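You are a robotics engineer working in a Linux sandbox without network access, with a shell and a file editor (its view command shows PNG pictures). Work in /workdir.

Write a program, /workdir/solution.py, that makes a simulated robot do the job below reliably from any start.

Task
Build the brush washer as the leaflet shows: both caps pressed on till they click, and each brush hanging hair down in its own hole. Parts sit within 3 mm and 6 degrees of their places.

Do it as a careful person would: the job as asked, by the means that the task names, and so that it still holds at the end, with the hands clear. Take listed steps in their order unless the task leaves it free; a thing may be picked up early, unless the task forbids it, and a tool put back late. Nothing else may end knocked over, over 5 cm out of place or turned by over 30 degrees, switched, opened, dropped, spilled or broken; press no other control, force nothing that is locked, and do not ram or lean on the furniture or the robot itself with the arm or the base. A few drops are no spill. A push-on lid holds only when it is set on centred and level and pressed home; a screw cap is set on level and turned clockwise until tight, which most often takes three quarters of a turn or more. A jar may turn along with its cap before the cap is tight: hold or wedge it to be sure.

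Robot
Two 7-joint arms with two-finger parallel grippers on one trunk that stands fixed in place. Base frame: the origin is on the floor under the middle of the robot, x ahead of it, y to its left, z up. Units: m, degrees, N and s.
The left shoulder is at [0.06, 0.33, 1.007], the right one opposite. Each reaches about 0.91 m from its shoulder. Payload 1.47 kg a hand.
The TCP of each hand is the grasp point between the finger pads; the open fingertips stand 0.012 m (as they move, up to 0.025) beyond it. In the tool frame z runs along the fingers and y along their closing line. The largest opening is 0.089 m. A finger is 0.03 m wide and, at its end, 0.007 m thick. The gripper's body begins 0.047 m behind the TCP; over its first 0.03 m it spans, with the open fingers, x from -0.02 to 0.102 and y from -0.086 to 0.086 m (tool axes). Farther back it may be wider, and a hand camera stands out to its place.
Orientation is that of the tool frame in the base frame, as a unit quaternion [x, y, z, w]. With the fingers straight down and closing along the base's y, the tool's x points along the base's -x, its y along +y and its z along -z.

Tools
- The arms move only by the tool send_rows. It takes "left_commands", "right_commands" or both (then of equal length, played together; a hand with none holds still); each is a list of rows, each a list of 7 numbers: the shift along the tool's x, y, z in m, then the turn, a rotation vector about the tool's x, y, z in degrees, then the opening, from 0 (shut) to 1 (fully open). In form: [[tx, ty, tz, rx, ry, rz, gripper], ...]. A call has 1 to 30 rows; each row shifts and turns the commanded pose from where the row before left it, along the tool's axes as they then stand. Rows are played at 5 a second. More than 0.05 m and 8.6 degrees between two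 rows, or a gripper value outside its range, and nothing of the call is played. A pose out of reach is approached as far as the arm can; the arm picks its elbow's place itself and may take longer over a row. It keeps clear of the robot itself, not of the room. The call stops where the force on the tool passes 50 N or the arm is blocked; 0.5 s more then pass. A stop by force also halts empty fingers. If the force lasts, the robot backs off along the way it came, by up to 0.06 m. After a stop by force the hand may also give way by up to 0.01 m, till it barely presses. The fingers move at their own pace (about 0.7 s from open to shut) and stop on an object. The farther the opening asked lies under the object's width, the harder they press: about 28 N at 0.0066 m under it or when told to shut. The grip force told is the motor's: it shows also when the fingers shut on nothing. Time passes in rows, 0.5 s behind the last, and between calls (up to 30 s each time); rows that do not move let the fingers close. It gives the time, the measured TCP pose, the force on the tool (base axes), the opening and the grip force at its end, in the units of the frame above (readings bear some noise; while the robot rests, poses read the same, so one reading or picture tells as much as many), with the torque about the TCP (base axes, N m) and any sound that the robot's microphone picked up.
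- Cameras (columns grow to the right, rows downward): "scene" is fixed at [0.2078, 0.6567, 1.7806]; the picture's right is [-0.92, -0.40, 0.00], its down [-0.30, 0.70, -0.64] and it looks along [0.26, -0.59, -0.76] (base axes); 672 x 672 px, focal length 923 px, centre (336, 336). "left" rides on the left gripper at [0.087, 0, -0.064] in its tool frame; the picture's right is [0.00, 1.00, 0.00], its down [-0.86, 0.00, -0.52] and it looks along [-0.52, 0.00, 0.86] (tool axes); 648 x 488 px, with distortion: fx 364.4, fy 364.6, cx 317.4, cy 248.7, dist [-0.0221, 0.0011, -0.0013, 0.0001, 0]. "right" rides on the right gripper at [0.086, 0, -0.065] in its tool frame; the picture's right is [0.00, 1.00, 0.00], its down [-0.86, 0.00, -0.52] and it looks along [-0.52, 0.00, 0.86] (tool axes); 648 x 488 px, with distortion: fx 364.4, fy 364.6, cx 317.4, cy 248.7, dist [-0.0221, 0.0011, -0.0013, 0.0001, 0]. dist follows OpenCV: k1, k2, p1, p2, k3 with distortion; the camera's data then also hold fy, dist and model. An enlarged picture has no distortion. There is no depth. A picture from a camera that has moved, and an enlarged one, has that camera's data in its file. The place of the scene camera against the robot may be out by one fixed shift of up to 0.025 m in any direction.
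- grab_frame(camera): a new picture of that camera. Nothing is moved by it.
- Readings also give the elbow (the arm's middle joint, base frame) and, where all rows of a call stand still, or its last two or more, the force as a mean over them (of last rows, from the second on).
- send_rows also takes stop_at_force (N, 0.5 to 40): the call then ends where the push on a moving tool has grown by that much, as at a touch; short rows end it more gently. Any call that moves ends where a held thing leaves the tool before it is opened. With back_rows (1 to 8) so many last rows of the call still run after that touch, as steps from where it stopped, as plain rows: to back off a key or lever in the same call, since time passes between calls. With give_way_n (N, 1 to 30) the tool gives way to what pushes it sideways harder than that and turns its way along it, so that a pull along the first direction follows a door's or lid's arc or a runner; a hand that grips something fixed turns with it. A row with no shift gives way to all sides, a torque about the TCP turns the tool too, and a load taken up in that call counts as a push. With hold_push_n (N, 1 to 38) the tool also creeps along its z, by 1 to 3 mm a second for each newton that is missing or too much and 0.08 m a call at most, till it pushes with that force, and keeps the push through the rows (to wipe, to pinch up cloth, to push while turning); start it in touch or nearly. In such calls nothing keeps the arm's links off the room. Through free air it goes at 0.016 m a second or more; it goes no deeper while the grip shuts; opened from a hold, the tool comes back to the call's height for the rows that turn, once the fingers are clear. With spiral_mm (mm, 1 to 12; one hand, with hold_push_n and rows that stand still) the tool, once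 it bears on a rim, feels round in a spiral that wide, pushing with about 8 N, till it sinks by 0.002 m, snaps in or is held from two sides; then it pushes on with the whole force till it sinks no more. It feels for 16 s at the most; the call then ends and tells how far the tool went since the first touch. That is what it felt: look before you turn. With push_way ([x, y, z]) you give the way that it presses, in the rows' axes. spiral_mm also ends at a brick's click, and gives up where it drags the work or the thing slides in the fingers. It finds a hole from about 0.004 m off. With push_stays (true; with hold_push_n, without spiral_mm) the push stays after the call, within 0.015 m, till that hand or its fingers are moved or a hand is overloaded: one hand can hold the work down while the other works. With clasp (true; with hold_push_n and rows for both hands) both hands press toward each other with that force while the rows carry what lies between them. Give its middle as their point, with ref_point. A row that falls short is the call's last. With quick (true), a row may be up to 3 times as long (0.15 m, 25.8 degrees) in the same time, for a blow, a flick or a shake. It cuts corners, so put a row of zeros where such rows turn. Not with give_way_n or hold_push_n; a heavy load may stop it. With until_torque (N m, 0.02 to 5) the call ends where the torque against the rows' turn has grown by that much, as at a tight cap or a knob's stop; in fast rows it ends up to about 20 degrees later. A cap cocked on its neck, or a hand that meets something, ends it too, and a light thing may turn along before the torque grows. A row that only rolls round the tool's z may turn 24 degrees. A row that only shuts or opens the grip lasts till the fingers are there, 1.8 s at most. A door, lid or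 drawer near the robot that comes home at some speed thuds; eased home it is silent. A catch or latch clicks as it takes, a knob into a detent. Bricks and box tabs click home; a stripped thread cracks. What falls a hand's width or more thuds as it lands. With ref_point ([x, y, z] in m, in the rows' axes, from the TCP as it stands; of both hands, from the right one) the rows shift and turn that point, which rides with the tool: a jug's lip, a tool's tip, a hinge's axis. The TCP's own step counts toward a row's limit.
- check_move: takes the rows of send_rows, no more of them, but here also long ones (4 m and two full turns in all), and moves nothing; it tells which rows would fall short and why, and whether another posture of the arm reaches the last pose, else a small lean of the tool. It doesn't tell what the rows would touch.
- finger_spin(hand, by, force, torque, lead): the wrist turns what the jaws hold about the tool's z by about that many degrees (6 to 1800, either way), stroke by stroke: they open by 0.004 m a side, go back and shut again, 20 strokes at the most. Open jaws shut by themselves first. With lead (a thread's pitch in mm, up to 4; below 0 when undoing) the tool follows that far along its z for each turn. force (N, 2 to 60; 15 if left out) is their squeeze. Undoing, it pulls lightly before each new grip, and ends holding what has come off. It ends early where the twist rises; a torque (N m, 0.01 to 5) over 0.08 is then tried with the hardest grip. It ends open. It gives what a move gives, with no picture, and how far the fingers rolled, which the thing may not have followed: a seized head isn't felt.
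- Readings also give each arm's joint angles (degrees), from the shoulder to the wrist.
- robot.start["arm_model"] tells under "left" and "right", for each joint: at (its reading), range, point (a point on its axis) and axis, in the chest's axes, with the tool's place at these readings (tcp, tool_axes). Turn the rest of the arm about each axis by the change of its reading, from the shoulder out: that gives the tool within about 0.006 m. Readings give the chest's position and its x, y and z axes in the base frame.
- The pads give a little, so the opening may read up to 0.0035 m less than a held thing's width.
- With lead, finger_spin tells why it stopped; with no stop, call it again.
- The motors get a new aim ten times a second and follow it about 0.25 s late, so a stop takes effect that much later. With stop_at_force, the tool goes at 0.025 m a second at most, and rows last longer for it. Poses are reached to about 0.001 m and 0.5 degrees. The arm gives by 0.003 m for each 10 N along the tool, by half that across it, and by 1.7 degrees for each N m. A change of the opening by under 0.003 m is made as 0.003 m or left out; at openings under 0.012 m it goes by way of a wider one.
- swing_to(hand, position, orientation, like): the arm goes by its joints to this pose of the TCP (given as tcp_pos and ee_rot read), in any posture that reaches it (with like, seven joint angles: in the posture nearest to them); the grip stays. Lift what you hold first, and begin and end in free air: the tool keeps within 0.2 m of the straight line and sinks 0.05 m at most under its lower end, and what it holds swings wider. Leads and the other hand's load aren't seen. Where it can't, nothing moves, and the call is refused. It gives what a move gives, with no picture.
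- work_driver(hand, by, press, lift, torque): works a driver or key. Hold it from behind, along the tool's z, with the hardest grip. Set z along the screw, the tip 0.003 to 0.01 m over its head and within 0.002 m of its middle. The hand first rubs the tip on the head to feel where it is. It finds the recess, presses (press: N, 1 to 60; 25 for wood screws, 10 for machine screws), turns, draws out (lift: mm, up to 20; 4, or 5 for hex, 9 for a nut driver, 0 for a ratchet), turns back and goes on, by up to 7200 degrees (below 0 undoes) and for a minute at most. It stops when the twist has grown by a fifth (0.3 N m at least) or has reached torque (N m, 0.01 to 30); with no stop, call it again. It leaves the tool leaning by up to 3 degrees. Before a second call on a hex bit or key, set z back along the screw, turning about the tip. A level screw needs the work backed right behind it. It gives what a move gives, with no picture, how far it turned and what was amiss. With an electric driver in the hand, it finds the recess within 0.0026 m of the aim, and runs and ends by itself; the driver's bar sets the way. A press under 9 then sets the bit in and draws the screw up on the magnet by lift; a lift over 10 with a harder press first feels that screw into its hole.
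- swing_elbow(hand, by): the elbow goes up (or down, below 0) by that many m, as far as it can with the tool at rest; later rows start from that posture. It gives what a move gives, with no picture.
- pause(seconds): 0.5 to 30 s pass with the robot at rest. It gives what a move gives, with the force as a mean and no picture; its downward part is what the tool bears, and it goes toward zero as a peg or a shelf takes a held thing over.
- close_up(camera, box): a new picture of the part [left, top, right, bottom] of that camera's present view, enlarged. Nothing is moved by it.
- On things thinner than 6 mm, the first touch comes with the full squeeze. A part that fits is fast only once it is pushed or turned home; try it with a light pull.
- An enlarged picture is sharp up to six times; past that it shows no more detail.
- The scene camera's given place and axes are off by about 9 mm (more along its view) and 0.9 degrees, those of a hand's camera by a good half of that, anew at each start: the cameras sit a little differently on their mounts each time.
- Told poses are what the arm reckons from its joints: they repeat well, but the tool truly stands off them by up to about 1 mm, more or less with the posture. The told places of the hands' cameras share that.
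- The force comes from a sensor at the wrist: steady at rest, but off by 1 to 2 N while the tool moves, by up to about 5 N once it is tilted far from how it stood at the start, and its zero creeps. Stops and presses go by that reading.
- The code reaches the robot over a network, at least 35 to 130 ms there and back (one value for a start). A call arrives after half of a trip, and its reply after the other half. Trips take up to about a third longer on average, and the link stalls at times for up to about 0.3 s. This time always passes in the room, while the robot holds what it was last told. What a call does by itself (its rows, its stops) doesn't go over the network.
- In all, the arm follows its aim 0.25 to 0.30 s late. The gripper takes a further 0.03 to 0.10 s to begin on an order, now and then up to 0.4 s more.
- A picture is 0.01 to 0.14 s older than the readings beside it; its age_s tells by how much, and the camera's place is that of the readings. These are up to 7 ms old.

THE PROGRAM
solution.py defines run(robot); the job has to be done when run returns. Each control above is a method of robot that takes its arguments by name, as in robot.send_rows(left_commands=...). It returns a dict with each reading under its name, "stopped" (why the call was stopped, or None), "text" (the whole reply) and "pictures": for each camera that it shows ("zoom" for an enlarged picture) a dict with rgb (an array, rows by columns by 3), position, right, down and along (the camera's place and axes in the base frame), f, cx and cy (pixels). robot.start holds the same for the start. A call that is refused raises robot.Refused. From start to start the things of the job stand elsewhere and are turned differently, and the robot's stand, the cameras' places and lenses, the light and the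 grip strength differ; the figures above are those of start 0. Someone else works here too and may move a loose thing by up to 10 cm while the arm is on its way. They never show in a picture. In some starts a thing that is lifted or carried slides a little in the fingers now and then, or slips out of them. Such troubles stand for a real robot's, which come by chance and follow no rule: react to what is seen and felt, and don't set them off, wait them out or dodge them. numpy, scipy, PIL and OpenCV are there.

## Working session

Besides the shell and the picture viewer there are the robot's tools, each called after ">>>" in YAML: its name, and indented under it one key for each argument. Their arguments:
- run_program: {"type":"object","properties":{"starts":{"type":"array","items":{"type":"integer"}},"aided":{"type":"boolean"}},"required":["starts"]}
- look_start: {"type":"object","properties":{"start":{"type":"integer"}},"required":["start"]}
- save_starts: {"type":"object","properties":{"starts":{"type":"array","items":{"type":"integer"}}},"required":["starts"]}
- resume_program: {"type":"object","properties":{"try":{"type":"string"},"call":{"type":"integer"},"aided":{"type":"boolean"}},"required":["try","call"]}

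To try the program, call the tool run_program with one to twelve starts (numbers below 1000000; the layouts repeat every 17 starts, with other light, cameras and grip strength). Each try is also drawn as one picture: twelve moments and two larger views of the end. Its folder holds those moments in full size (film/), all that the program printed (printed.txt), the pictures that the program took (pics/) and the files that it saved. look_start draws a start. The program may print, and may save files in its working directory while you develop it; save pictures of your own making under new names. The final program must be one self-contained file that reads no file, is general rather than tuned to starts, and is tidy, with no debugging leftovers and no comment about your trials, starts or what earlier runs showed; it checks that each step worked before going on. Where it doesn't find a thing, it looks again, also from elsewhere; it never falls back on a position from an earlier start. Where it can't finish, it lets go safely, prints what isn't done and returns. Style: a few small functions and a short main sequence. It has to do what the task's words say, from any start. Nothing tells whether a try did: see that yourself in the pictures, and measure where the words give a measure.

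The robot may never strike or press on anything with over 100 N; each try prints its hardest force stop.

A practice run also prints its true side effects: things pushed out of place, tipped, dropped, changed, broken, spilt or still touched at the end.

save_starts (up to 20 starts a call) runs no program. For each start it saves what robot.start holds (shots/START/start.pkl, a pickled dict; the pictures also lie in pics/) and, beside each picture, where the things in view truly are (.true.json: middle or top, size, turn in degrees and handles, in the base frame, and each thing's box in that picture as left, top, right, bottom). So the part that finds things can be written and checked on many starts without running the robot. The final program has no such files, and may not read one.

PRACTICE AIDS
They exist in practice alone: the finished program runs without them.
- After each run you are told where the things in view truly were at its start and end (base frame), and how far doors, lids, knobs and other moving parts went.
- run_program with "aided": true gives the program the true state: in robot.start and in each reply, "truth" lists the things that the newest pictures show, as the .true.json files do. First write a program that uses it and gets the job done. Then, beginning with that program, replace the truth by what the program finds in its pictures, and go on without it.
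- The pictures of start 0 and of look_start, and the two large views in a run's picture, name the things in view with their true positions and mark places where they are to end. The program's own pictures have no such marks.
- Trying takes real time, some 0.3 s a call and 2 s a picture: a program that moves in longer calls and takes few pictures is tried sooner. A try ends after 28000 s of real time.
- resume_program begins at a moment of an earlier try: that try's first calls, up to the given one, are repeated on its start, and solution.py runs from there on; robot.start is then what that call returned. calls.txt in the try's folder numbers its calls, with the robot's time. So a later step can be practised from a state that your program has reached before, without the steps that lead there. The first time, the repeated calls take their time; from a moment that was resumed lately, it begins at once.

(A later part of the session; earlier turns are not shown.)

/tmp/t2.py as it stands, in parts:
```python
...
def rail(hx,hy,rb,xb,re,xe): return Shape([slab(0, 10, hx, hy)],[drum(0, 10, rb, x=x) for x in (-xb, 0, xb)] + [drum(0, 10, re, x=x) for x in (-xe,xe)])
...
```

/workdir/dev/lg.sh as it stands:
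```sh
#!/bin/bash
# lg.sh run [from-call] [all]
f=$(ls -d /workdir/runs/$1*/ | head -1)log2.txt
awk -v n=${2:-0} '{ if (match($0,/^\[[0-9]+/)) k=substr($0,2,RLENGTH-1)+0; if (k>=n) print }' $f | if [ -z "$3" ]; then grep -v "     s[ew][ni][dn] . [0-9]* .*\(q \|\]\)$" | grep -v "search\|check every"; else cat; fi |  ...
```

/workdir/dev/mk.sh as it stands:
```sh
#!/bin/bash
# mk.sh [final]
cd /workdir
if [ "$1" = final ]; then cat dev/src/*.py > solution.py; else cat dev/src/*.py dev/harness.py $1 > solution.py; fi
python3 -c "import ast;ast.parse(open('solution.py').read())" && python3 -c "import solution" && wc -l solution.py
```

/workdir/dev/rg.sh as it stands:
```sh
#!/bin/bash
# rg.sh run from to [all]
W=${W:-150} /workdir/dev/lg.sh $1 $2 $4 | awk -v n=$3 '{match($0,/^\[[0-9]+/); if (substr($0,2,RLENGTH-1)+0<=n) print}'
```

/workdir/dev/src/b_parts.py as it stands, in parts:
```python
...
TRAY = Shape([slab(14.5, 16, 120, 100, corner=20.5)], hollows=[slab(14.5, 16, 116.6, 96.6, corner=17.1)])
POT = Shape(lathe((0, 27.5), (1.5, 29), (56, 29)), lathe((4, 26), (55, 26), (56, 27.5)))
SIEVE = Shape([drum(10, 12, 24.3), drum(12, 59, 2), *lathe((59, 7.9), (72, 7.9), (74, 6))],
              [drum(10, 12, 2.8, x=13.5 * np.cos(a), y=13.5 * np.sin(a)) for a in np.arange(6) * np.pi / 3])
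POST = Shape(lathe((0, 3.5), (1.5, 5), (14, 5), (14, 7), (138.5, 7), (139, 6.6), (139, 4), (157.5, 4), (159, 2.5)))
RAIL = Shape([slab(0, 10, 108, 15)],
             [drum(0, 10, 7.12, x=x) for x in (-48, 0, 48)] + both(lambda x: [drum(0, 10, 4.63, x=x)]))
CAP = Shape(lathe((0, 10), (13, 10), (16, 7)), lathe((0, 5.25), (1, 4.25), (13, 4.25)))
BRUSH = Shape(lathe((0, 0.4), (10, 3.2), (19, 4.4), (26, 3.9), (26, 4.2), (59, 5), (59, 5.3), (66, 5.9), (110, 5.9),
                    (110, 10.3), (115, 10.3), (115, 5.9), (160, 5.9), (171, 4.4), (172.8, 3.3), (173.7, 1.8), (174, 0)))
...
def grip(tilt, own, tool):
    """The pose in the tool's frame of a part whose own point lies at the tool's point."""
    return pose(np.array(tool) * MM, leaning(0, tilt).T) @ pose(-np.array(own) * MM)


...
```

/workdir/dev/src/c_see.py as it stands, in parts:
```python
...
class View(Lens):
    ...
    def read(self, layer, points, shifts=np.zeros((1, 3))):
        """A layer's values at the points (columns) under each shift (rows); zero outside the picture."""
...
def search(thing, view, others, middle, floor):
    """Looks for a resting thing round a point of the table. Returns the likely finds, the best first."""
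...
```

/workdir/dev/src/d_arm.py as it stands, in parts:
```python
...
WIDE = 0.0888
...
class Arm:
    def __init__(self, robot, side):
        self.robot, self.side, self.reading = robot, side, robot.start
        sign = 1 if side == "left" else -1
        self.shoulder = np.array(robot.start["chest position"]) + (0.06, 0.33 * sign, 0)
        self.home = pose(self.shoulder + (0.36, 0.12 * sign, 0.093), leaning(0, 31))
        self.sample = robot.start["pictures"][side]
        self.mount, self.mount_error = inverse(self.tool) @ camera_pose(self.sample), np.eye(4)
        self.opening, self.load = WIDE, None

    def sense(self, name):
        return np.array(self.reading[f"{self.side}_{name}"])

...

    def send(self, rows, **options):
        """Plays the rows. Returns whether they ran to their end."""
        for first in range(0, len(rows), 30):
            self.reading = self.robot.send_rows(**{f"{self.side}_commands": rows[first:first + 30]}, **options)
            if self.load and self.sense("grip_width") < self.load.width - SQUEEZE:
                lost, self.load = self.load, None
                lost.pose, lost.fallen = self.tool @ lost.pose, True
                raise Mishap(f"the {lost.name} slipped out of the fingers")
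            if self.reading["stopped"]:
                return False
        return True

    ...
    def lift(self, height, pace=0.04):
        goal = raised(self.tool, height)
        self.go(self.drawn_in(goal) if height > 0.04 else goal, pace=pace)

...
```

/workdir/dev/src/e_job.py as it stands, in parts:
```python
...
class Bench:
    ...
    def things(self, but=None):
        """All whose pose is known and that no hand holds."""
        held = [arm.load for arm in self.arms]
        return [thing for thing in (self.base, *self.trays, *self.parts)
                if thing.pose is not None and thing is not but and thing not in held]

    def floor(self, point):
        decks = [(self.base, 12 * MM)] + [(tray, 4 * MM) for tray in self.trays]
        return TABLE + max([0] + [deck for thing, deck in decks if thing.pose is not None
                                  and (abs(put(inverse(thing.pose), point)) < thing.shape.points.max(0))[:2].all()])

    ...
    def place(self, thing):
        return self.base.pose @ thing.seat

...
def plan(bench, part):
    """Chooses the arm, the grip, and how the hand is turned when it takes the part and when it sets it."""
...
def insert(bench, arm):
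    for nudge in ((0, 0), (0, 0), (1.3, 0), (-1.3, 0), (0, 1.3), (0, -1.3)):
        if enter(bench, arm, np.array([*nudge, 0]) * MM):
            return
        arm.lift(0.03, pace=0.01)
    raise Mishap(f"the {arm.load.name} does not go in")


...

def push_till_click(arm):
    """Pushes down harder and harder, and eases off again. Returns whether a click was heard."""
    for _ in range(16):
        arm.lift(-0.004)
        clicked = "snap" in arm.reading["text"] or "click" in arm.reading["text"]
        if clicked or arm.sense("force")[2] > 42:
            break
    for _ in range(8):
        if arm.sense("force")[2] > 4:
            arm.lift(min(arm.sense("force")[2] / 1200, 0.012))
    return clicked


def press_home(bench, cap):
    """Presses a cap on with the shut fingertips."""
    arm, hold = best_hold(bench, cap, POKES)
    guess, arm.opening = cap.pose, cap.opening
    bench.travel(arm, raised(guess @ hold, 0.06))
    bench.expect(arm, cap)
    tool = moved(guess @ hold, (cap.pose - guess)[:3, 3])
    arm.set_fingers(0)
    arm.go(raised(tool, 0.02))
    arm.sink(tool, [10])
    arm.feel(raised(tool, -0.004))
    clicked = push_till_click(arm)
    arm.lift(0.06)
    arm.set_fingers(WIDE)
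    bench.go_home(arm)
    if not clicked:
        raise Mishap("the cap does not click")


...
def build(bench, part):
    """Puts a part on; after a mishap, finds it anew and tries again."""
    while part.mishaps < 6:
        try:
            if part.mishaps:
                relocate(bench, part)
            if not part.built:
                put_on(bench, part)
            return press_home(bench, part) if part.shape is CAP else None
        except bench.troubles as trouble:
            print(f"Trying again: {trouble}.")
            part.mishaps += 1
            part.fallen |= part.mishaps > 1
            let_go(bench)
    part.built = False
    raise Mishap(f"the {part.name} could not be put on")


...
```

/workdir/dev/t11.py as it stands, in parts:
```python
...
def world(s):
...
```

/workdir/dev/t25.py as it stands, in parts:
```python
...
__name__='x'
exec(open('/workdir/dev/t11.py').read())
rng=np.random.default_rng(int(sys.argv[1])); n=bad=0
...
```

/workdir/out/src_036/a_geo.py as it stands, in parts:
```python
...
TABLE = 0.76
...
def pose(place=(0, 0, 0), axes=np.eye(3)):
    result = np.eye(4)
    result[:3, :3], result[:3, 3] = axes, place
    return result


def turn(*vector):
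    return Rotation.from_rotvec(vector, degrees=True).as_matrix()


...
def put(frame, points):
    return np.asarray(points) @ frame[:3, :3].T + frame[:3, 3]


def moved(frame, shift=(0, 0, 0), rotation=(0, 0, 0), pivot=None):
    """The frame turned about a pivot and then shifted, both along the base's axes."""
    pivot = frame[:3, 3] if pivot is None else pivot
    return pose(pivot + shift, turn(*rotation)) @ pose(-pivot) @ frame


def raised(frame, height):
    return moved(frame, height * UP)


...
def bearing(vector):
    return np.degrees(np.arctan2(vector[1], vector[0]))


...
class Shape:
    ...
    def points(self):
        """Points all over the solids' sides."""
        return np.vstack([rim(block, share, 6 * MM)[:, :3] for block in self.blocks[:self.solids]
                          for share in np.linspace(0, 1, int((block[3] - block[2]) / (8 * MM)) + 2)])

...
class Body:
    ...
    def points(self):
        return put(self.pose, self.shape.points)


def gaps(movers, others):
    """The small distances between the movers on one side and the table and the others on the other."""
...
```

>>> run_program:
  starts: [153,154,155,156,157,158]
  aided: false

```text
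start 153: the program ran to its end; ended at 896 s after 619 calls; force stops 0; side effects: none; picture: runs/039_start153/film.png
truly, at the start (base frame, m): washer base middle [0.623, -0.052, 0.774], turned -91.0 degrees; rinsing pot middle [0.569, 0.291, 0.792], turned -95.0 degrees; pot sieve middle [0.561, 0.202, 0.801], turned -95.0 degrees; washer post middle [0.659, 0.288, 0.845], turned -95.0 degrees; washer post middle [0.654, 0.229, 0.845], turned -95.0 degrees; brush rail middle [0.667, -0.322, 0.769], turned -93.0 degrees; orange brush middle [0.577, -0.319, 0.778], turned -3.0 degrees; teal brush middle [0.621, -0.321, 0.778], turned -3.0 degrees; pink brush middle [0.533, -0.316, 0.778], turned -3.0 degrees; post cap middle [0.645, 0.139, 0.772], turned -95.0 degrees; post cap middle [0.591, 0.144, 0.772], turned -95.0 degrees; washer part tray middle [0.598, 0.224, 0.77], turned -95.0 degrees; hanging part tray middle [0.601, -0.318, 0.768], turned -93.0 degrees; washer leaflet middle [0.818, -0.012, 0.893], turned -89.0 degrees
truly, at the end (base frame, m): washer base middle [0.623, -0.052, 0.774], turned -91.0 degrees; rinsing pot middle [0.593, -0.051, 0.8], turned -114.0 degrees; pot sieve middle [0.594, -0.05, 0.813], turned -91.0 degrees; washer post middle [0.661, 0.042, 0.853], turned -108.0 degrees; washer post middle [0.657, -0.147, 0.853], turned -125.0 degrees; brush rail middle [0.659, -0.052, 0.918], turned -91.0 degrees; orange brush middle [0.661, -0.004, 0.9], turned 15.0 degrees; teal brush middle [0.66, -0.053, 0.9], turned 5.0 degrees; pink brush middle [0.659, -0.101, 0.9], turned 2.0 degrees; post cap middle [0.661, 0.042, 0.931], turned -90.0 degrees; post cap middle [0.656, -0.148, 0.931], turned -115.0 degrees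; blank sheet middle [0.58, -0.56, 0.76], its own corners [[0.499, -0.483, 0.761], [0.511, -0.648, 0.761], [0.66, -0.637, 0.761], [0.649, -0.473, 0.761]], 100% lying open; hanging part tray middle [0.601, -0.318, 0.768], turned -93.0 degrees; washer part tray middle [0.598, 0.224, 0.77], turned -95.0 degrees
truly, parts that move: brush drawer slides from 0 (shut) to 300 (open) mm: 0 at the start, 0 to 0 on the way, 0 at the end; mixing flap turns from 0 (shut) to 180 (open) degrees: 180 at the start, 180 to 180 on the way, 180 at the end

start 154: the program ran to its end; ended at 883 s after 575 calls; force stops 0; side effects: none; picture: runs/039_start154/film.png
truly, at the start (base frame, m): washer base middle [0.524, -0.148, 0.774], turned -86.0 degrees; rinsing pot middle [0.508, 0.191, 0.792], turned -92.0 degrees; pot sieve middle [0.504, 0.101, 0.801], turned -92.0 degrees; washer post middle [0.598, 0.193, 0.845], turned -92.0 degrees; washer post middle [0.596, 0.133, 0.845], turned -92.0 degrees; brush rail middle [0.61, -0.423, 0.769], turned -86.0 degrees; orange brush middle [0.52, -0.431, 0.778], turned 4.0 degrees; teal brush middle [0.564, -0.428, 0.778], turned 4.0 degrees; pink brush middle [0.476, -0.434, 0.778], turned 4.0 degrees; post cap middle [0.592, 0.043, 0.772], turned -92.0 degrees; post cap middle [0.537, 0.045, 0.772], turned -92.0 degrees; washer part tray middle [0.54, 0.125, 0.77], turned -92.0 degrees; hanging part tray middle [0.544, -0.428, 0.768], turned -86.0 degrees
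truly, at the end (base frame, m): washer base middle [0.524, -0.148, 0.774], turned -86.0 degrees; rinsing pot middle [0.494, -0.149, 0.8], turned -123.0 degrees; pot sieve middle [0.493, -0.15, 0.813], turned -86.0 degrees; washer post middle [0.553, -0.05, 0.853], turned -102.0 degrees; washer post middle [0.566, -0.24, 0.853], turned -104.0 degrees; brush rail middle [0.56, -0.145, 0.918], turned -86.0 degrees; orange brush middle [0.557, -0.098, 0.9], turned 11.0 degrees; teal brush middle [0.56, -0.146, 0.9], turned 11.0 degrees; pink brush middle [0.562, -0.193, 0.9], turned 2.0 degrees; post cap middle [0.553, -0.05, 0.931], turned -97.0 degrees; post cap middle [0.567, -0.24, 0.931], turned -99.0 degrees; hanging part tray middle [0.544, -0.428, 0.768], turned -86.0 degrees; blank sheet middle [0.53, -0.66, 0.76], its own corners [[0.449, -0.583, 0.761], [0.461, -0.748, 0.761], [0.61, -0.737, 0.761], [0.599, -0.573, 0.761]], 100% lying open
truly, parts that move: brush drawer slides from 0 (shut) to 300 (open) mm: 0 at the start, 0 to 0 on the way, 0 at the end; mixing flap turns from 0 (shut) to 180 (open) degrees: 180 at the start, 180 to 180 on the way, 180 at the end

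start 155: the program ran to its end; ended at 916 s after 606 calls; force stops 0; side effects: none; picture: runs/039_start155/film.png
truly, at the start (base frame, m): washer base middle [0.676, -0.081, 0.774], turned -86.0 degrees; rinsing pot middle [0.61, 0.26, 0.792], turned -92.0 degrees; pot sieve middle [0.607, 0.171, 0.801], turned -92.0 degrees; washer post middle [0.701, 0.263, 0.845], turned -92.0 degrees; washer post middle [0.699, 0.203, 0.845], turned -92.0 degrees; brush rail middle [0.726, -0.36, 0.769], turned -90.0 degrees; orange brush middle [0.635, -0.362, 0.778], turned 0.0 degrees; teal brush middle [0.679, -0.362, 0.778], turned 0.0 degrees; pink brush middle [0.591, -0.362, 0.778], turned 0.0 degrees; post cap middle [0.696, 0.113, 0.772], turned -92.0 degrees; post cap middle [0.641, 0.115, 0.772], turned -92.0 degrees
truly, at the end (base frame, m): washer base middle [0.676, -0.081, 0.774], turned -86.0 degrees; rinsing pot middle [0.645, -0.083, 0.8], turned -105.0 degrees; pot sieve middle [0.644, -0.082, 0.813], turned -86.0 degrees; washer post middle [0.719, -0.174, 0.853], turned -117.0 degrees; washer post middle [0.705, 0.017, 0.854], turned -102.0 degrees; brush rail middle [0.712, -0.079, 0.918], turned -85.0 degrees; orange brush middle [0.708, -0.031, 0.9], turned 10.0 degrees; teal brush middle [0.713, -0.078, 0.9], turned 11.0 degrees; pink brush middle [0.715, -0.126, 0.9], turned 2.0 degrees; post cap middle [0.705, 0.017, 0.931], turned -104.0 degrees; post cap middle [0.719, -0.174, 0.931], turned -100.0 degrees; hanging part tray middle [0.657, -0.36, 0.768], turned -90.0 degrees; blank sheet middle [0.63, -0.61, 0.76], its own corners [[0.549, -0.533, 0.761], [0.561, -0.698, 0.761], [0.71, -0.687, 0.761], [0.699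, -0.523, 0.761]], 100% lying open
truly, parts that move: brush drawer slides from 0 (shut) to 300 (open) mm: 0 at the start, 0 to 0 on the way, 0 at the end; mixing flap turns from 0 (shut) to 180 (open) degrees: 180 at the start, 180 to 180 on the way, 180 at the end

start 156: the program ran to its end; ended at 869 s after 585 calls; force stops 0; side effects: none; picture: runs/039_start156/film.png
truly, at the start (base frame, m): washer base middle [0.674, -0.089, 0.774], turned -94.0 degrees; rinsing pot middle [0.619, 0.268, 0.792], turned -90.0 degrees; pot sieve middle [0.619, 0.178, 0.801], turned -90.0 degrees; washer post middle [0.71, 0.273, 0.845], turned -90.0 degrees; washer post middle [0.709, 0.213, 0.845], turned -90.0 degrees; brush rail middle [0.708, -0.377, 0.769], turned -89.0 degrees; orange brush middle [0.617, -0.38, 0.778], turned 1.0 degrees; teal brush middle [0.661, -0.38, 0.778], turned 1.0 degrees; pink brush middle [0.573, -0.381, 0.778], turned 1.0 degrees; post cap middle [0.708, 0.123, 0.772], turned -90.0 degrees; post cap middle [0.653, 0.123, 0.772], turned -90.0 degrees; hanging part tray middle [0.642, -0.378, 0.768], turned -89.0 degrees
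truly, at the end (base frame, m): washer base middle [0.674, -0.089, 0.774], turned -94.0 degrees; rinsing pot middle [0.644, -0.087, 0.8], turned -112.0 degrees; pot sieve middle [0.643, -0.087, 0.813], turned -98.0 degrees; washer post middle [0.703, -0.186, 0.853], turned -110.0 degrees; washer post middle [0.717, 0.003, 0.853], turned -95.0 degrees; brush rail middle [0.71, -0.092, 0.918], turned -94.0 degrees; orange brush middle [0.714, -0.044, 0.9], turned 11.0 degrees; teal brush middle [0.709, -0.092, 0.9], turned 2.0 degrees; pink brush middle [0.708, -0.141, 0.9], turned -2.0 degrees; post cap middle [0.716, 0.004, 0.931], turned -92.0 degrees; post cap middle [0.703, -0.186, 0.931], turned -106.0 degrees; hanging part tray middle [0.641, -0.378, 0.768], turned -89.0 degrees; blank sheet middle [0.63, -0.61, 0.76], its own corners [[0.549, -0.533, 0.761], [0.561, -0.698, 0.761], [0.71, -0.687, 0.761], [0.699, -0.523, 0.761]], 100% lying open
truly, parts that move: brush drawer slides from 0 (shut) to 300 (open) mm: 0 at the start, 0 to 0 on the way, 0 at the end; mixing flap turns from 0 (shut) to 180 (open) degrees: 180 at the start, 180 to 180 on the way, 180 at the end

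start 157: the program ran to its end; ended at 859 s after 573 calls; force stops 1, the hardest at 50 N; side effects: none; picture: runs/039_start157/film.png
truly, at the start (base frame, m): washer base middle [0.695, -0.083, 0.774], turned -92.0 degrees; rinsing pot middle [0.666, 0.258, 0.792], turned -93.0 degrees; pot sieve middle [0.661, 0.168, 0.801], turned -93.0 degrees; washer post middle [0.757, 0.258, 0.845], turned -93.0 degrees; washer post middle [0.753, 0.198, 0.845], turned -93.0 degrees; brush rail middle [0.769, -0.399, 0.769], turned -90.0 degrees; orange brush middle [0.678, -0.401, 0.778], turned 0.0 degrees; teal brush middle [0.722, -0.401, 0.778], turned 0.0 degrees; pink brush middle [0.634, -0.401, 0.778], turned 0.0 degrees; post cap middle [0.748, 0.108, 0.772], turned -93.0 degrees; post cap middle [0.693, 0.111, 0.772], turned -93.0 degrees; washer part tray middle [0.697, 0.191, 0.77], turned -93.0 degrees; blank sheet middle [0.68, -0.61, 0.76], its own corners [[0.599, -0.533, 0.761], [0.611, -0.698, 0.761], [0.76, -0.687, 0.761], [0.749, -0.523, 0.761]], 100% lying open
truly, at the end (base frame, m): washer base middle [0.695, -0.083, 0.774], turned -92.0 degrees; rinsing pot middle [0.665, -0.082, 0.8], turned -103.0 degrees; pot sieve middle [0.665, -0.082, 0.813], turned -92.0 degrees; washer post middle [0.728, -0.179, 0.853], turned -107.0 degrees; washer post middle [0.734, 0.011, 0.853], turned -92.0 degrees; brush rail middle [0.732, -0.084, 0.918], turned 89.0 degrees; orange brush middle [0.678, -0.401, 0.778], turned 0.0 degrees; teal brush middle [0.722, -0.401, 0.778], turned 0.0 degrees; pink brush middle [0.634, -0.401, 0.778], turned 0.0 degrees; post cap middle [0.734, 0.011, 0.931], turned -89.0 degrees; post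 cap middle [0.73, -0.18, 0.931], turned -95.0 degrees; hanging part tray middle [0.703, -0.399, 0.768], turned -90.0 degrees
truly, parts that move: brush drawer slides from 0 (shut) to 300 (open) mm: 0 at the start, 0 to 0 on the way, 0 at the end; mixing flap turns from 0 (shut) to 180 (open) degrees: 180 at the start, 180 to 180 on the way, 180 at the end
Trying again: the right arm was stopped: stopped in row 1 (right hand): the force on the tool passed its limit at 50 N (the readings are from after the stop); the commanded pose is now the measured one.
Trying again: the right arm was stopped: stopped in row 1 (right hand): the arm was blocked; the commanded pose is now the measured one.
Trying again: the left arm was stopped: stopped in row 1 (left hand): the arm was blocked; the commanded pose is now the measured one.
Trying again: the right arm was stopped: stopped in row 1 (right hand): the arm was blocked; the commanded pose is now the measured one.
Trying again: the right arm was stopped: stopped in row 1 (right hand): the arm was blocked; the commanded pose is now the measured one.
Trying again: the right arm was stopped: stopped in row 1 (right hand): the arm was blocked; the commanded pose is now the measured one.
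Stopped: the cap could not be put on. Not done: ['cap', 'orange brush', 'teal brush', 'pink brush']

start 158: the program ran to its end; ended at 893 s after 611 calls; force stops 0; side effects: none; picture: runs/039_start158/film.png
truly, at the start (base frame, m): washer base middle [0.64, -0.137, 0.774], turned -83.0 degrees; rinsing pot middle [0.592, 0.205, 0.792], turned -87.0 degrees; pot sieve middle [0.596, 0.115, 0.801], turned -87.0 degrees; washer post middle [0.682, 0.214, 0.845], turned -87.0 degrees; washer post middle [0.685, 0.154, 0.845], turned -87.0 degrees; brush rail middle [0.711, -0.422, 0.769], turned -91.0 degrees; orange brush middle [0.621, -0.423, 0.778], turned -1.0 degrees; teal brush middle [0.665, -0.423, 0.778], turned -1.0 degrees; pink brush middle [0.577, -0.422, 0.778], turned -1.0 degrees; post cap middle [0.688, 0.064, 0.772], turned -87.0 degrees; post cap middle [0.634, 0.062, 0.772], turned -87.0 degrees; blank sheet middle [0.63, -0.66, 0.76], its own corners [[0.549, -0.583, 0.761], [0.561, -0.748, 0.761], [0.71, -0.737, 0.761], [0.699, -0.573, 0.761]], 100% lying open
truly, at the end (base frame, m): washer base middle [0.64, -0.137, 0.774], turned -83.0 degrees; rinsing pot middle [0.611, -0.14, 0.8], turned -111.0 degrees; pot sieve middle [0.609, -0.14, 0.813], turned -83.0 degrees; washer post middle [0.688, -0.226, 0.853], turned -110.0 degrees; washer post middle [0.664, -0.038, 0.853], turned -95.0 degrees; brush rail middle [0.676, -0.132, 0.918], turned -82.0 degrees; orange brush middle [0.67, -0.083, 0.9], turned 15.0 degrees; teal brush middle [0.677, -0.131, 0.9], turned 4.0 degrees; pink brush middle [0.682, -0.179, 0.9], turned 4.0 degrees; post cap middle [0.664, -0.037, 0.931], turned -94.0 degrees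; post cap middle [0.689, -0.226, 0.931], turned -98.0 degrees; hanging part tray middle [0.644, -0.421, 0.768], turned -91.0 degrees
truly, parts that move: brush drawer slides from 0 (shut) to 300 (open) mm: 0 at the start, 0 to 0 on the way, 0 at the end; mixing flap turns from 0 (shut) to 180 (open) degrees: 180 at the start, 180 to 180 on the way, 180 at the end
```

```bash
cd /workdir; grep -n -E "MISHAP|PLAN|=====" runs/039_start157/log2.txt | cut -c1-150 | tail -16
```

```text
170:[211 282s] PLAN post left grip [1] head -15 roll 0.01 ext 0.466 crowd 0.0; head -32 roll 0.00 ext 0.602 crowd 0.0; 4.8s
200:[243 337s] ===== post
202:[244 337s] PLAN post left grip [0] head -15 roll 0.00 ext 0.506 crowd 0.0; head -17 roll 0.00 ext 0.546 crowd 0.0; 8.6s
232:[276 390s] ===== rail
234:[277 390s] PLAN rail right grip [2] head 270 roll -0.10 ext 0.610 crowd 3.2; head 88 roll 0.00 ext 0.619 crowd 0.0; 1.4s
274:[317 456s] ===== cap
276:[318 456s] PLAN cap right grip [0] head 24 roll 0.00 ext 0.546 crowd 2.4; head 13 roll 0.00 ext 0.453 crowd 0.4; 6.3s
331:[374 542s] ===== cap
333:[375 542s] PLAN cap left grip [0] head -16 roll 0.00 ext 0.496 crowd 2.4; head -17 roll -0.00 ext 0.516 crowd 0.5; 6.5s
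380:[423 618s] MISHAP the right arm was stopped: stopped in row 1 (right hand): the force on the tool passed its limit at 50 N (the readings are from 
410:[452 665s] MISHAP the right arm was stopped: stopped in row 1 (right hand): the arm was blocked; the commanded pose is now the measured one
440:[481 711s] MISHAP the left arm was stopped: stopped in row 1 (left hand): the arm was blocked; the commanded pose is now the measured one
470:[510 757s] MISHAP the right arm was stopped: stopped in row 1 (right hand): the arm was blocked; the commanded pose is now the measured one
500:[539 804s] MISHAP the right arm was stopped: stopped in row 1 (right hand): the arm was blocked; the commanded pose is now the measured one
530:[568 851s] MISHAP the right arm was stopped: stopped in row 1 (right hand): the arm was blocked; the commanded pose is now the measured one
536:[573 859s] MISHAP the cap could not be put on
```

```bash
cd /workdir && W=170 dev/rg.sh 039_start157 350 373 all | cut -c1-170; echo ....; W=170 dev/rg.sh 039_start157 392 453 all | cut -c1-170
```

```text
[350 509s] send r 13 [ 419.3 -449.3 1102.2] F [0.3, 0.6, 0.2] w 88.7 0 q [-140, 63, 140, 139, -44, 67, 16]
[351 510s] send r 1 [ 420.3 -450. 1099.8] F [0.7, 0.5, 0.6] w 88.7 0 q 
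[352 515s] send r 12 [ 718.6 -180.3 1100.3] F [0.5, 0.7, 0.0] w 36.0 0 q [-47, 22, 67, 101, -37, 27, 21]
[353 519s] send r 2 [ 718.8 -180.2 1028.1] F [0.4, 0.5, 0.1] w 36.0 0 q 
[355 520s] see base 0.83 at [694.4 -83.2 760. ] moved [-0.3 -0.1 0. ] [0. 0. 0.] 
[355 520s] see cap 0.72 at [ 725. -177.8 923. ] moved [-2.1 1.5 0. ] [-0. -0. -1.5] 
[356 522s] send r 1 [ 718.7 -180.1 1027.9] F [0.7, 0.5, 0.0] w 0.0 23 q 
[357 524s] send r 2 [ 717.9 -179.3 987.3] F [0.8, 1.2, 0.0] w 0.0 22 q 
[358 525s] send r 1 [ 717.6 -178.9 977.3] F [0.5, 0.7, -0.1] w 0.0 23 q 
[359 526s] send r 3 [ 719.9 -180.3 968.7] F [0.8, 0.8, 0.5] w 0.0 22 q stopped in row 3 (right hand): 
[360 527s] send r 1 [ 719.5 -179.4 968.2] F [0.6, 0.6, 5.1] w 0.0 22 q 
[361 528s] send r 1 [ 719.7 -179. 968.3] F [0.4, 0.4, 9.2] w 0.0 22 q 
[362 529s] send r 1 [ 720.2 -178.9 968.1] F [0.4, 0.9, 14.1] w 0.0 22 q 
[363 530s] send r 1 [ 720.6 -177.7 967.9] F [0.3, 0.4, 18.2] w 0.0 22 q 
[364 530s] send r 1 [ 721.4 -177.2 967.4] F [0.5, 0.3, 22.6] w 0.0 22 q 
[365 531s] send r 1 [ 721.7 -176.9 967.2] F [0.6, 0.5, 25.6] w 0.0 22 q 
[366 532s] send r 1 [ 722.1 -177.3 966.4] F [0.2, 0.8, 29.6] w 0.0 22 q heard: snap
[367 533s] send r 1 [ 721.1 -177.7 967. ] F [1.0, 0.8, 16.9] w 0.0 22 q 
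[368 534s] send r 1 [ 719.1 -179.4 967.2] F [0.6, 1.0, 4.3] w 0.0 22 q 
[369 535s] send r 1 [ 719.3 -180.7 967.5] F [0.9, 0.5, -0.1] w 0.0 22 q 
[370 536s] send r 2 [ 718.8 -179.7 1028. ] F [0.5, 0.5, 0.1] w 0.0 23 q 
[371 537s] send r 1 [ 719. -179.8 1028.1] F [0.8, 0.7, 0.0] w 88.7 0 q 
[372 540s] send r 13 [ 419.4 -449.4 1099.8] F [0.4, 0.6, 0.0] w 88.7 0 q [-142, 62, 140, 139, -42, 64, 15]
[373 541s] send r 1 [ 420.1 -450. 1100.1] F [0.5, 0.9, 0.2] w 88.7 0 q 
....
[393 577s] held cap 0.65 at [-16.1 0.9 26.3] moved [-0.8 0.9 0.7] [-0. 1.8 -0. ] 
[394 578s] send l 3 [727.8 13.6 985.7] F [-0.3, 0.2, 0.1] w 19.6 28 q 
[395 579s] send l 1 [727.6 13.4 976.1] F [0.0, 0.1, 0.3] w 19.6 28 q 
[396 580s] send l 1 [727.4 14.8 971.1] F [-0.2, -0.2, 0.5] w 19.6 28 q 
[397 581s] send l 1 [727.5 13.5 968.9] F [0.2, 0.0, 0.4] w 19.6 28 q 
[398 582s] send l 1 [728.2 14.4 965. ] F [0.3, -0.1, 0.3] w 19.6 28 q 
[399 583s] send l 2 [726.8 14.4 958.2] F [-0.1, 0.2, 0.4] w 19.6 28 q 
[400 584s] send l 1 [728.3 12.4 958.1] F [0.1, 0.1, 0.4] w 19.6 28 q 
[401 585s] send l 2 [727.6 13.2 953.7] F [-0.2, 0.1, 1.1] w 19.6 28 q stopped in row 2 (left hand): 
[402 586s] send l 1 [727.6 13.3 953.3] F [-0.2, 0.0, 0.2] w 35.5 0 q 
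[403 587s] send l 3 [ 728.1 13.5 1029. ] F [-0.1, 0.1, 0.4] w 35.5 0 q 
[404 588s] send l 1 [ 727.9 13.3 1028.7] F [-0.2, 0.1, 0.2] w 88.7 0 q 
[406 590s] see base 0.57 at [694.8 -82.8 760. ] moved [ 0.4 0.3 -0. ] [-0. -0. -0.] 
[406 590s] see cap 0.77 at [733.7 11. 923. ] moved [-0.4 0.2 0. ] [-0. -0. 1.5] 
[407 594s] send l 16 [ 418.1 448.4 1101.7] F [-0.1, -0.4, 0.8] w 88.7 0 q [-120, 80, 139, 137, -60, 85, 29]
[408 595s] send l 1 [ 420.6 449.9 1099.5] F [0.0, -0.2, 1.0] w 88.7 0 q 
[409 601s] send r 15 [ 732.1 9.3 1098.8] F [0.7, 0.4, -0.2] w 35.5 0 q [-7, 50, 69, 59, -56, 64, 19]
[410 605s] send r 2 [ 733.2 11. 1027.9] F [0.5, 0.2, 0.0] w 35.5 0 q 
[412 606s] see base 0.63 at [694.6 -83.1 760. ] moved [-0.1 -0.2 0. ] [0. 0. 0.] 
[412 606s] see cap 0.67 at [733.4 10.7 923. ] moved [-0.6 0.1 0. ] [-0. -0. 3.] 
[413 608s] send r 1 [ 733. 11.3 1027.9] F [0.7, 0.5, -0.1] w 0.0 23 q 
[414 610s] send r 1 [731.3 10.8 988.4] F [0.6, 0.5, 0.5] w 0.0 23 q 
[415 611s] send r 1 [733.1 9.6 978. ] F [0.6, 0.5, 0.5] w 0.0 23 q 
[416 612s] send r 3 [732.8 10.7 969.6] F [0.6, 0.7, 0.7] w 0.0 22 q stopped in row 3 (right hand): 
[417 613s] send r 1 [732.6 10.4 969.5] F [0.9, 0.7, 4.5] w 0.0 22 q 
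[418 614s] send r 1 [732.9 11.6 969.4] F [0.7, 1.0, 8.4] w 0.0 22 q 
[419 615s] send r 1 [733.1 11.7 969.2] F [0.4, 1.0, 12.8] w 0.0 22 q 
[420 616s] send r 1 [733.2 11.7 969.1] F [0.4, 0.8, 16.6] w 0.0 22 q 
[421 617s] send r 1 [733.3 12.6 969. ] F [1.0, 0.2, 20.4] w 0.0 22 q 
[422 617s] send r 1 [733.4 12.8 968.7] F [0.4, 0.1, 24.2] w 0.0 22 q 
[423 618s] send r 1 [733.6 12.8 968.3] F [0.7, -0.1, 1.7] w 0.0 23 q heard: snap stops so far: 1, the hardest at 50 N stopped in row 1 (right hand): the force on the tool
[423 618s] MISHAP the right arm was stopped: stopped in row 1 (right hand): the force on the tool passed its limit at 50 N (the readings are from after the stop); the com
[424 619s] send r 1 [733.6 13.3 969. ] F [0.7, 0.7, 2.8] w 10.0 0 q stops so far: 1, the hardest at 50 N
[425 620s] send r 1 [733.5 12.3 997.9] F [0.3, 0.9, 0.2] w 10.0 0 q stops so far: 1, the hardest at 50 N
[426 622s] send r 1 [733.6 12.5 998.9] F [0.4, 0.5, 0.0] w 88.7 0 q stops so far: 1, the hardest at 50 N
[427 626s] send r 17 [ 419.8 -448.9 1100.1] F [-0.1, 0.4, -0.1] w 88.7 0 q [-128, 73, 138, 138, -54, 76, 24] stops so far: 1, the hardest at 50 N
[428 627s] send r 1 [ 420.6 -450.4 1100.7] F [0.3, 0.7, 0.3] w 88.7 0 q stops so far: 1, the hardest at 50 N
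[429 631s] send l 14 [ 618. 67. 1204.5] F [-0.5, 0.1, 0.3] w 88.7 0 q [-62, 35, 108, 103, -60, 45, 36] stops so far: 1, the hardest at 50 N
[430 633s] send l 1 [ 617.9 64.4 1204.9] F [-0.4, 0.1, 0.0] w 88.7 0 q stops so far: 1, the hardest at 50 N
[432 634s] see base 0.41 at [694.6 -83.1 760. ] moved [-0. -0.1 0. ] [ 0. -0. 0.1] 
[432 634s] see cap 0.72 at [734.3 11. 923. ] moved [ 0.5 0.5 -0. ] [-0. -0. -3.] 
[433 638s] send l 12 [ 420.1 450. 1205. ] F [-0.3, -0.1, 0.8] w 88.7 0 q [-115, 68, 145, 118, -52, 92, 25] stops so far: 1, the hardest at 50 N
[434 639s] send l 3 [ 420.5 449.2 1100.2] F [0.0, -0.1, 1.1] w 88.7 0 q stops so far: 1, the hardest at 50 N
[435 645s] send r 15 [ 726.3 8. 1101.7] F [0.9, 0.4, 0.0] w 35.5 0 q [-19, 44, 70, 79, -64, 44, 34] stops so far: 1, the hardest at 50 N
[436 648s] send r 2 [ 727.9 8.2 1026.9] F [0.6, 0.9, 0.0] w 35.5 0 q stops so far: 1, the hardest at 50 N
[438 650s] see base 0.75 at [694.7 -83. 760. ] moved [0.1 0.1 0. ] [ 0. -0. -0.1] 
[438 650s] see cap 0.78 at [734. 11.3 923. ] moved [-0.1 0.7 -0. ] [-0. -0. -0.] 
[439 652s] send r 1 [ 728. 7.9 1027.1] F [0.7, 0.5, -0.1] w 0.0 23 q stops so far: 1, the hardest at 50 N
[440 654s] send r 1 [727.3 8.9 986.3] F [0.6, 0.3, -0.2] w 0.0 22 q stops so far: 1, the hardest at 50 N
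[441 655s] send r 1 [727.5 8.8 977.4] F [0.7, 0.6, -0.5] w 0.0 22 q stops so far: 1, the hardest at 50 N
[442 657s] send r 3 [727.8 9.2 967.7] F [1.0, 0.8, 0.5] w 0.0 23 q stops so far: 1, the hardest at 50 N stopped in row 3 (right hand): 
[443 658s] send r 1 [727.9 9.6 967.5] F [0.7, 0.8, 4.5] w 0.0 22 q stops so far: 1, the hardest at 50 N
[444 658s] send r 1 [728.1 9.8 967.2] F [0.6, 1.0, 8.4] w 0.0 22 q stops so far: 1, the hardest at 50 N
[445 659s] send r 1 [728.7 10.2 967. ] F [0.9, 0.7, 12.3] w 0.0 22 q stops so far: 1, the hardest at 50 N
[446 660s] send r 1 [729.1 10.5 966.9] F [0.6, 0.6, 16.6] w 0.0 22 q stops so far: 1, the hardest at 50 N
[447 661s] send r 1 [728.8 10.6 966.8] F [0.5, 0.6, 20.5] w 0.0 22 q stops so far: 1, the hardest at 50 N
[448 662s] send r 1 [729. 11.1 966.8] F [0.6, -0.3, 24.3] w 0.0 22 q stops so far: 1, the hardest at 50 N
[449 662s] send r 1 [729.1 11.1 966.8] F [0.3, 0.2, 27.0] w 0.0 22 q stops so far: 1, the hardest at 50 N
[450 663s] send r 1 [729.5 11.5 966.7] F [0.2, 0.0, 31.3] w 0.0 22 q stops so far: 1, the hardest at 50 N
[451 664s] send r 1 [729.2 11.8 966.5] F [0.6, -0.4, 35.3] w 0.0 22 q stops so far: 1, the hardest at 50 N
[452 665s] send r 1 [731.3 10.9 967.1] F [0.1, 0.0, 2.7] w 0.0 22 q stops so far: 2, the hardest at 50 N stopped in row 1 (right hand): the arm was blocked; the commanded
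[452 665s] MISHAP the right arm was stopped: stopped in row 1 (right hand): the arm was blocked; the commanded pose is now the measured one
[453 666s] send r 1 [730.8 12.8 967.5] F [0.3, 0.6, 3.1] w 10.0 0 q stops so far: 2, the hardest at 50 N
```

```bash
cd /workdir && python3 - <<'E'
import glob,re,numpy as np
out=[];odd=[]
for f in sorted(glob.glob('runs/0*/log2.txt')):
    L=open(f).read().split('\n'); run=f.split('/')[1]
    for i,l in enumerate(L):
        if 'heard' in l and ('snap' in l or 'click' in l):
            F=lambda x:float(re.search(r'F \[([^\]]*)\]',x).group(1).split(',')[2])
            try: a,b=F(L[i-1]),F(l)
            except Exception: odd.append((run,l[:140])); continue
            out.append((a,b,run))
            if 'stopped' in l or a<3: odd.append((run,re.sub(r'\s+',' ',l)[:170]))
print(len(out)); print(np.sort([a for a,b,r in out]).round().astype(int)); print(sorted(out)[-6:]); print(*odd,sep='\n')
E
grep -h -o "heard: [a-z, ]*" runs/0*/log2.txt | sort | uniq -c; grep -l "blocked" runs/0*/log2.txt
```

```text
103
[ 5  7  7  9  9 10 10 10 10 10 10 10 10 11 11 11 11 11 11 11 11 11 12 12
 12 12 12 12 13 13 13 13 13 13 13 13 13 13 13 14 14 14 14 15 15 15 15 15
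 15 16 16 16 17 17 17 17 17 17 18 18 18 18 18 19 20 20 20 20 20 20 20 21
 21 21 21 21 21 21 21 21 22 22 22 22 22 22 22 22 22 22 23 23 23 23 24 24
 24 24 24 24 25 26 26]
[(24.2, 1.7, '039_start157'), (24.2, 27.9, '037_start140'), (24.2, 28.8, '038_start148'), (25.3, 27.8, '038_start145'), (25.6, 29.6, '039_start157'), (26.2, 29.7, '036_start131')]
('039_start157', '[423 618s] send r 1 [733.6 12.8 968.3] F [0.7, -0.1, 1.7] w 0.0 23 q heard: snap stops so far: 1, the hardest at 50 N stopped in row 1 (right hand): the force on the tool')
    102 heard: snap
      1 heard: snap stops so far
     16 heard: thud
      1 heard: thud stops so far
      3 heard: thud, thud
      1 heard: thud, thud, thud, thud stopped in row 
runs/039_start157/log2.txt
```

```bash
cd /workdir && cat > /tmp/e1.py <<'E'
import sys; sys.path.insert(0,'/workdir/dev'); from ed import *
sub('d',('        self.opening, self.load = WIDE, None\n','        self.opening, self.load, self.clicked = WIDE, None, False\n'),
('''**options)
            if self.load and''','''**options)
            self.clicked |= "snap" in self.reading["text"] or "click" in self.reading["text"]
            if self.load and'''))
cut('e','def push_till_click(','    for _ in range(8):','''def push_till_click(arm):
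    """Pushes down harder and harder till a click is heard or the arm stops, and eases off again."""
    with suppress(Mishap):
        for _ in range(16):
            if not arm.clicked and arm.sense("force")[2] < 42:
                arm.lift(-0.004)
''')
sub('e',('''/ 1200, 0.012))
    return clicked
''','''/ 1200, 0.012))
'''),('    clicked = push_till_click(arm)\n','    push_till_click(arm)\n'),('    if not clicked:\n','    if not arm.clicked:\n'),
('''tries again."""
    while part.mishaps''','''tries again."""
    for arm in bench.arms:
        arm.clicked = False
    while part.mishaps'''),
('''            return press_home(bench, part) if part.shape is CAP else None
''','''            if part.shape is CAP and not any(arm.clicked for arm in bench.arms):
                press_home(bench, part)
            return
'''))
E
python3 /tmp/e1.py && dev/mk.sh; cat dev/t25.py dev/load.py; cat dev/vis.py | head -30
```

```text
1310 solution.py
"""plan feasibility for moved parts"""
__name__='x'
exec(open('/workdir/dev/t11.py').read())
rng=np.random.default_rng(int(sys.argv[1])); n=bad=0
for s in range(int(sys.argv[1]),17,2):
    bench=world(s); rail=bench.parts[4]; pot=bench.parts[0]
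    if any(p.pose is None for p in bench.parts): continue
    bench.trays[1].pose=pose((*put(rail.pose,(0,-.065,0))[:2],TABLE),turn(0,0,bearing(rail.pose[:,0])))
    bench.trays[0].pose=tr=pose((*put(pot.pose,(.061,.041,0))[:2],TABLE),turn(0,0,bearing(pot.pose[:,0])))
    for part in bench.parts:
        if part.shape in (POT,SIEVE,CAP):
            P=part.pose; r=part.shape.points[:,0].max()
            for k in range(4):
                while True:
                    d=rng.uniform(-.1,.1,2); part.pose=moved(P,(*d,0)); c=put(inverse(tr),part.pose[:3,3])[:2]
                    edge=min((.1166,.0966)-abs(c))-r; O=[t for t in bench.parts if t is not part]
                    oth=min(length((t.pose-part.pose)[:2,3])-r-(.014 if t.shape is POST else t.shape.points[:,0].max()) for t in O)
                    if .03<length(d)<.1 and edge>.002 and oth>.005: break
                n+=1
                try: plan(bench,part)
                except Mishap: bad+=1; print(s,part.name,(c*1e3).round(),f'rim {edge*1e3:.0f} other {oth*1e3:.0f}',flush=True)
            part.pose=P
        part.built,part.pose=True,bench.place(part)
print(bad,'of',n)
import sys,glob,pickle,re,numpy as np,cv2
sys.path.insert(0,'/workdir')
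src=''.join(open(f).read() for f in sorted(glob.glob('/workdir/dev/src/*.py')))
import types; S=types.ModuleType('S'); sys.modules['S']=S; exec(compile(src,'src','exec'),S.__dict__)
from S import *
np.set_printoptions(precision=1,suppress=True,linewidth=200)
NM={'base':'washer base','pot':'rinsing pot','sieve':'pot sieve','post':'washer post','cap':'post cap','rail':'brush rail'}
H={'base':28,'pot':56,'sieve':74,'post':159,'cap':16,'rail':10,'tray':18}
def fits(pat):
    for f in sorted(glob.glob(f'/workdir/runs/{pat}*/fits.pkl')):
        with open(f,'rb') as h:
            while True:
                try: r=pickle.load(h)
                except EOFError: break
                r['run']=f.split('/')[-2]; r['name']=r['thing']['name']; yield r
def centre(name,P): return put(P,(0,0,H.get(name,174)*MM/2))
def true(r,c):
    T=[t for t in r.get('truth') or [] if t['name'].endswith(NM.get(r['name'],r['name']))]
    return min(T,key=lambda t:length(t['centre']-c)) if T else None
def body(d):
    s=Shape([drum(0,1,1)]); s.blocks,s.solids,s.drawn=d['blocks'],d['solids'],len(d['blocks']); return Body(s,d['pose'])
def view(r):
    pic=dict(r['pic'],rgb=cv2.imdecode(r['pic']['rgb'],1)); v=View(pic,r['camera']); v.rgb=pic['rgb']; return v
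def thing(r):
    b,t,p=kit(); x=next(x for x in (b,*t,*p) if x.name==r['name']); x.pose=r['thing']['pose'].copy()
    if r.get('built'): x.built=True
    return x
def draw(v,b,others,name):
    im=v.rgb.astype(np.float32); im=(255*(im/max(np.percentile(im,98),1)).clip(0,1)**.7).astype(np.uint8)
    P,T=outline(b,v,others)
    if len(P):
        P=put(b.pose,P); n,g,w=match(v,P,T@b.pose[:3,:3].T,2)
        for p,k in zip(v.pixels(P),w): cv2.circle(im,tuple((p*16).astype(int).tolist()),18,(int(255*(1-k)),int(255*k),0),-1,cv2.LINE_AA,4)
    cv2.imwrite(name,im[...,::-1])
import json,sys,pickle,time,glob
for f in sorted(glob.glob('/workdir/dev/src/*.py')): exec(compile(open(f).read(),f,'exec'))
np.set_printoptions(precision=4,suppress=True,linewidth=200)
from PIL import Image
def load(f):
    j=json.load(open(f.replace('.png','')+'.json')); j=dict(j); rgb=np.array(Image.open(f.replace('.png','')+'.png').convert('RGB'))
    j['rgb']=rgb; return j
def undist(j):
    if 'dist' in j:
        K=np.array([[j['f'],0,j['cx']],[0,j['fy'],j['cy']],[0,0,1]]); K2=K.copy(); K2[1,1]=j['f']
        j=dict(j,rgb=cv2.undistort(j['rgb'],K,np.array(j['dist']),None,K2)); del j['dist']
    return j
def told(j):
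    R=np.column_stack([j['right'],j['down'],j['along']]); U,_,V=np.linalg.svd(R); return pose(j['position'],U@V)
def mkview(j,corr=np.eye(4)):
    j=undist(j); v=View(j,told(j)@corr); v.rgb=j['rgb']; return v
def draw(view,bodies,others=(),s=2,gain=None,spacing=7):
    im=view.rgb.astype(np.float32); im=255*(im/max(np.percentile(im,98),1)).clip(0,1)**.7
    im=cv2.resize(im.astype(np.uint8),None,fx=s,fy=s,interpolation=cv2.INTER_CUBIC)
    for b in bodies:
        P,T=outline(b,view,[o for o in [*bodies,*others] if o is not b],spacing)
        if len(P)==0: continue
        P=put(b.pose,P); n,g,w=match(view,P,T@b.pose[:3,:3].T,2)
        for p,k in zip((view.pixels(P)+.5)*s-.5,w): cv2.circle(im,tuple((p*16).astype(int).tolist()),int(10*s),(int(255*(1-k)),int(255*k),0),-1,cv2.LINE_AA,4)
    return im
def save(ims,out='/workdir/out/a.png',cols=2):
    h=max(i.shape[0] for i in ims); w=max(i.shape[1] for i in ims); W=np.zeros((h*((len(ims)+cols-1)//cols),w*min(cols,len(ims)),3),np.uint8)
    for k,i in enumerate(ims): W[h*(k//cols):h*(k//cols)+i.shape[0],w*(k%cols):w*(k%cols)+i.shape[1]]=i
    Image.fromarray(W).save(out)
def desc(p): return (p[:3,3]*1000).round(2), angles(p).round(2)
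```

```bash
cd /workdir && cat > dev/t26.py <<'E'
"""plan feasibility for fallen parts: t26.py half names [extra.py]"""
__name__='x'
exec(open('/workdir/dev/t11.py').read())
from collections import Counter
names=sys.argv[2].split(','); tweak=lambda b:None
if len(sys.argv)>3: exec(open(sys.argv[3]).read())
N,OK=Counter(),Counter(); bad=[]
for s in range(int(sys.argv[1]),17,2):
    bench=world(s); rail=bench.parts[4]; pot=bench.parts[0]; tweak(bench)
    if any(p.pose is None for p in bench.parts): continue
    bench.trays[1].pose=pose((*put(rail.pose,(0,-.065,0))[:2],TABLE),turn(0,0,bearing(rail.pose[:,0])))
    bench.trays[0].pose=pose((*put(pot.pose,(.061,.041,0))[:2],TABLE),turn(0,0,bearing(pot.pose[:,0])))
    for ip,part in enumerate(bench.parts):
        rng=np.random.default_rng(s*100+ip)
        if any(n in part.name for n in names):
            P=part.pose; seat0=part.seat; part.mishaps=1; part.fallen=True
            for k in range(6 if part.shape in (POT,SIEVE,RAIL) else 3):
                ir=1 if part.shape in (POT,SIEVE,POST,CAP,BRUSH) else 0
                while True:
                    a=rng.uniform(0,1); mid=(1-a)*P[:3,3]+a*bench.place(part)[:3,3]+rng.normal(0,.035,3)
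                    F=pose(axes=turn(0,0,rng.uniform(0,360)))@part.rests[ir][0]; c=put(F,part.shape.points.mean(0))
                    part.pose=moved(F,(mid[0]-c[0],mid[1]-c[1],bench.floor(mid))); 
                    pts=part.points; fl=np.array([bench.floor(p) for p in pts[::9]])
                    if gaps([replace(part,pose=raised(part.pose,.003))],[t for t in bench.things(but=part) if t.shape not in(TRAY,)]).min()>0 and np.ptp(fl)<.001: break
                key=part.name.split()[-1]+(' base' if fl[0]>.77 else ' tray' if fl[0]>.762 else ' table'); N[key]+=1
                try: plan(bench,part); OK[key]+=1
                except Mishap: bad.append((s,ip,part.pose))
                part.seat=seat0
            part.pose=P
        part.built,part.pose=True,bench.place(part)
print(*[f'{k} {OK[k]}/{N[k]};' for k in sorted(N)]); pickle.dump(bad,open(f'/tmp/bad{sys.argv[1]}.pkl','wb'))
E
cd dev; time (for h in 0 1; do timeout 560 python3 t26.py $h pot,sieve,rail,brush & done; wait)
```

```text
brush base 0/6; brush table 24/53; brush tray 11/13; pot base 6/6; pot table 4/4; pot tray 16/38; rail table 30/39; rail tray 6/9; sieve base 5/13; sieve table 4/7; sieve tray 14/28;
brush base 0/3; brush table 27/57; brush tray 18/21; pot base 7/7; pot table 6/8; pot tray 12/39; rail table 39/48; rail tray 6/6; sieve base 3/8; sieve table 4/7; sieve tray 19/39;
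real	5m34.046s
user	10m19.351s
sys	0m0.305s
```

```bash
cd /workdir && python3 - <<'E'
import glob,re,numpy as np
for f in sorted(glob.glob('runs/0[23]*/log2.txt')):
    L=open(f).read().split('\n'); run=f.split('/')[1]; seen=set(); drop=False
    for i,l in enumerate(L):
        if '=====' in l: drop=False
        if ' DROP ' in l: drop=True
        m=re.search(r'held (\w+(?: brush)?) ([\d.]+) at \[([^\]]*)\] moved \[([^\]]*)\]',l)
        if m and not drop:
            d=np.array(m.group(4).split(),float)
            if (np.linalg.norm(d)>7 or float(m.group(2))<.28) and (m.group(1),) not in seen: seen.add((m.group(1),)); print(run,re.sub(r'\s+',' ',l)[:130])
E
```

```text
024_start111 [78 97s] held pot 0.24 at [-28.8 -0.3 34.9] moved [-6.2 -0.2 -2.8] [ 0. -4.8 0. ] err [-4.5 3.7 3.9] tilt 2
025_start119 [417 550s] held pink brush 0.57 at [-138.9 -1.3 38.2] moved [-7.3 -1.8 -5.6] [ 0.1 -4.3 0.1] err [ 0.3 2.2 -3.7] tilt 0
025_start121 [127 142s] held pot 0.22 at [-25.2 -6.8 34.8] moved [-2.6 -6.8 -2.7] [ 0.1 -8.6 0.1] err [ 3.7 5.8 20.2] tilt 0
036_start124 [323 490s] held post 0.23 at [-59.2 -2.1 108.5] moved [ 6. -1.9 -1.6] [-0.1 3.9 -0.1] err [ 0.5 2. 24.1] tilt 1
037_start143 [207 284s] held post 0.24 at [-60.3 -0.3 109.5] moved [ 4.2 -0.6 -0.3] [-0. 0. -0.] err [ 2.2 -1.3 23.5] tilt 1
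```

```bash
cd /workdir/dev && cat > /tmp/tw1.py <<'E'
def tweak(b):
    pot,rail=b.parts[0],b.parts[4]
    pot.grips=list(pot.grips)+[grip(t,(0,0,o),(0,0,6)) for t,o in ((55,40),(80,46))]
    rail.grips=list(rail.grips)+[grip(t,(x,0,2),(-14,0,24.4)) for t,x in ((20,-20),(20,72),(10,48),(32,-72),(45,-20))]
E
time (timeout 570 python3 t26.py 0 post & timeout 570 python3 t26.py 0 pot,rail /tmp/tw1.py; wait)
```

```text
post table 4/15; post tray 28/39;
pot base 7/7; pot table 8/8; pot tray 18/39; rail table 43/48; rail tray 6/6;
real	5m10.636s
user	6m44.414s
sys	0m0.415s
```

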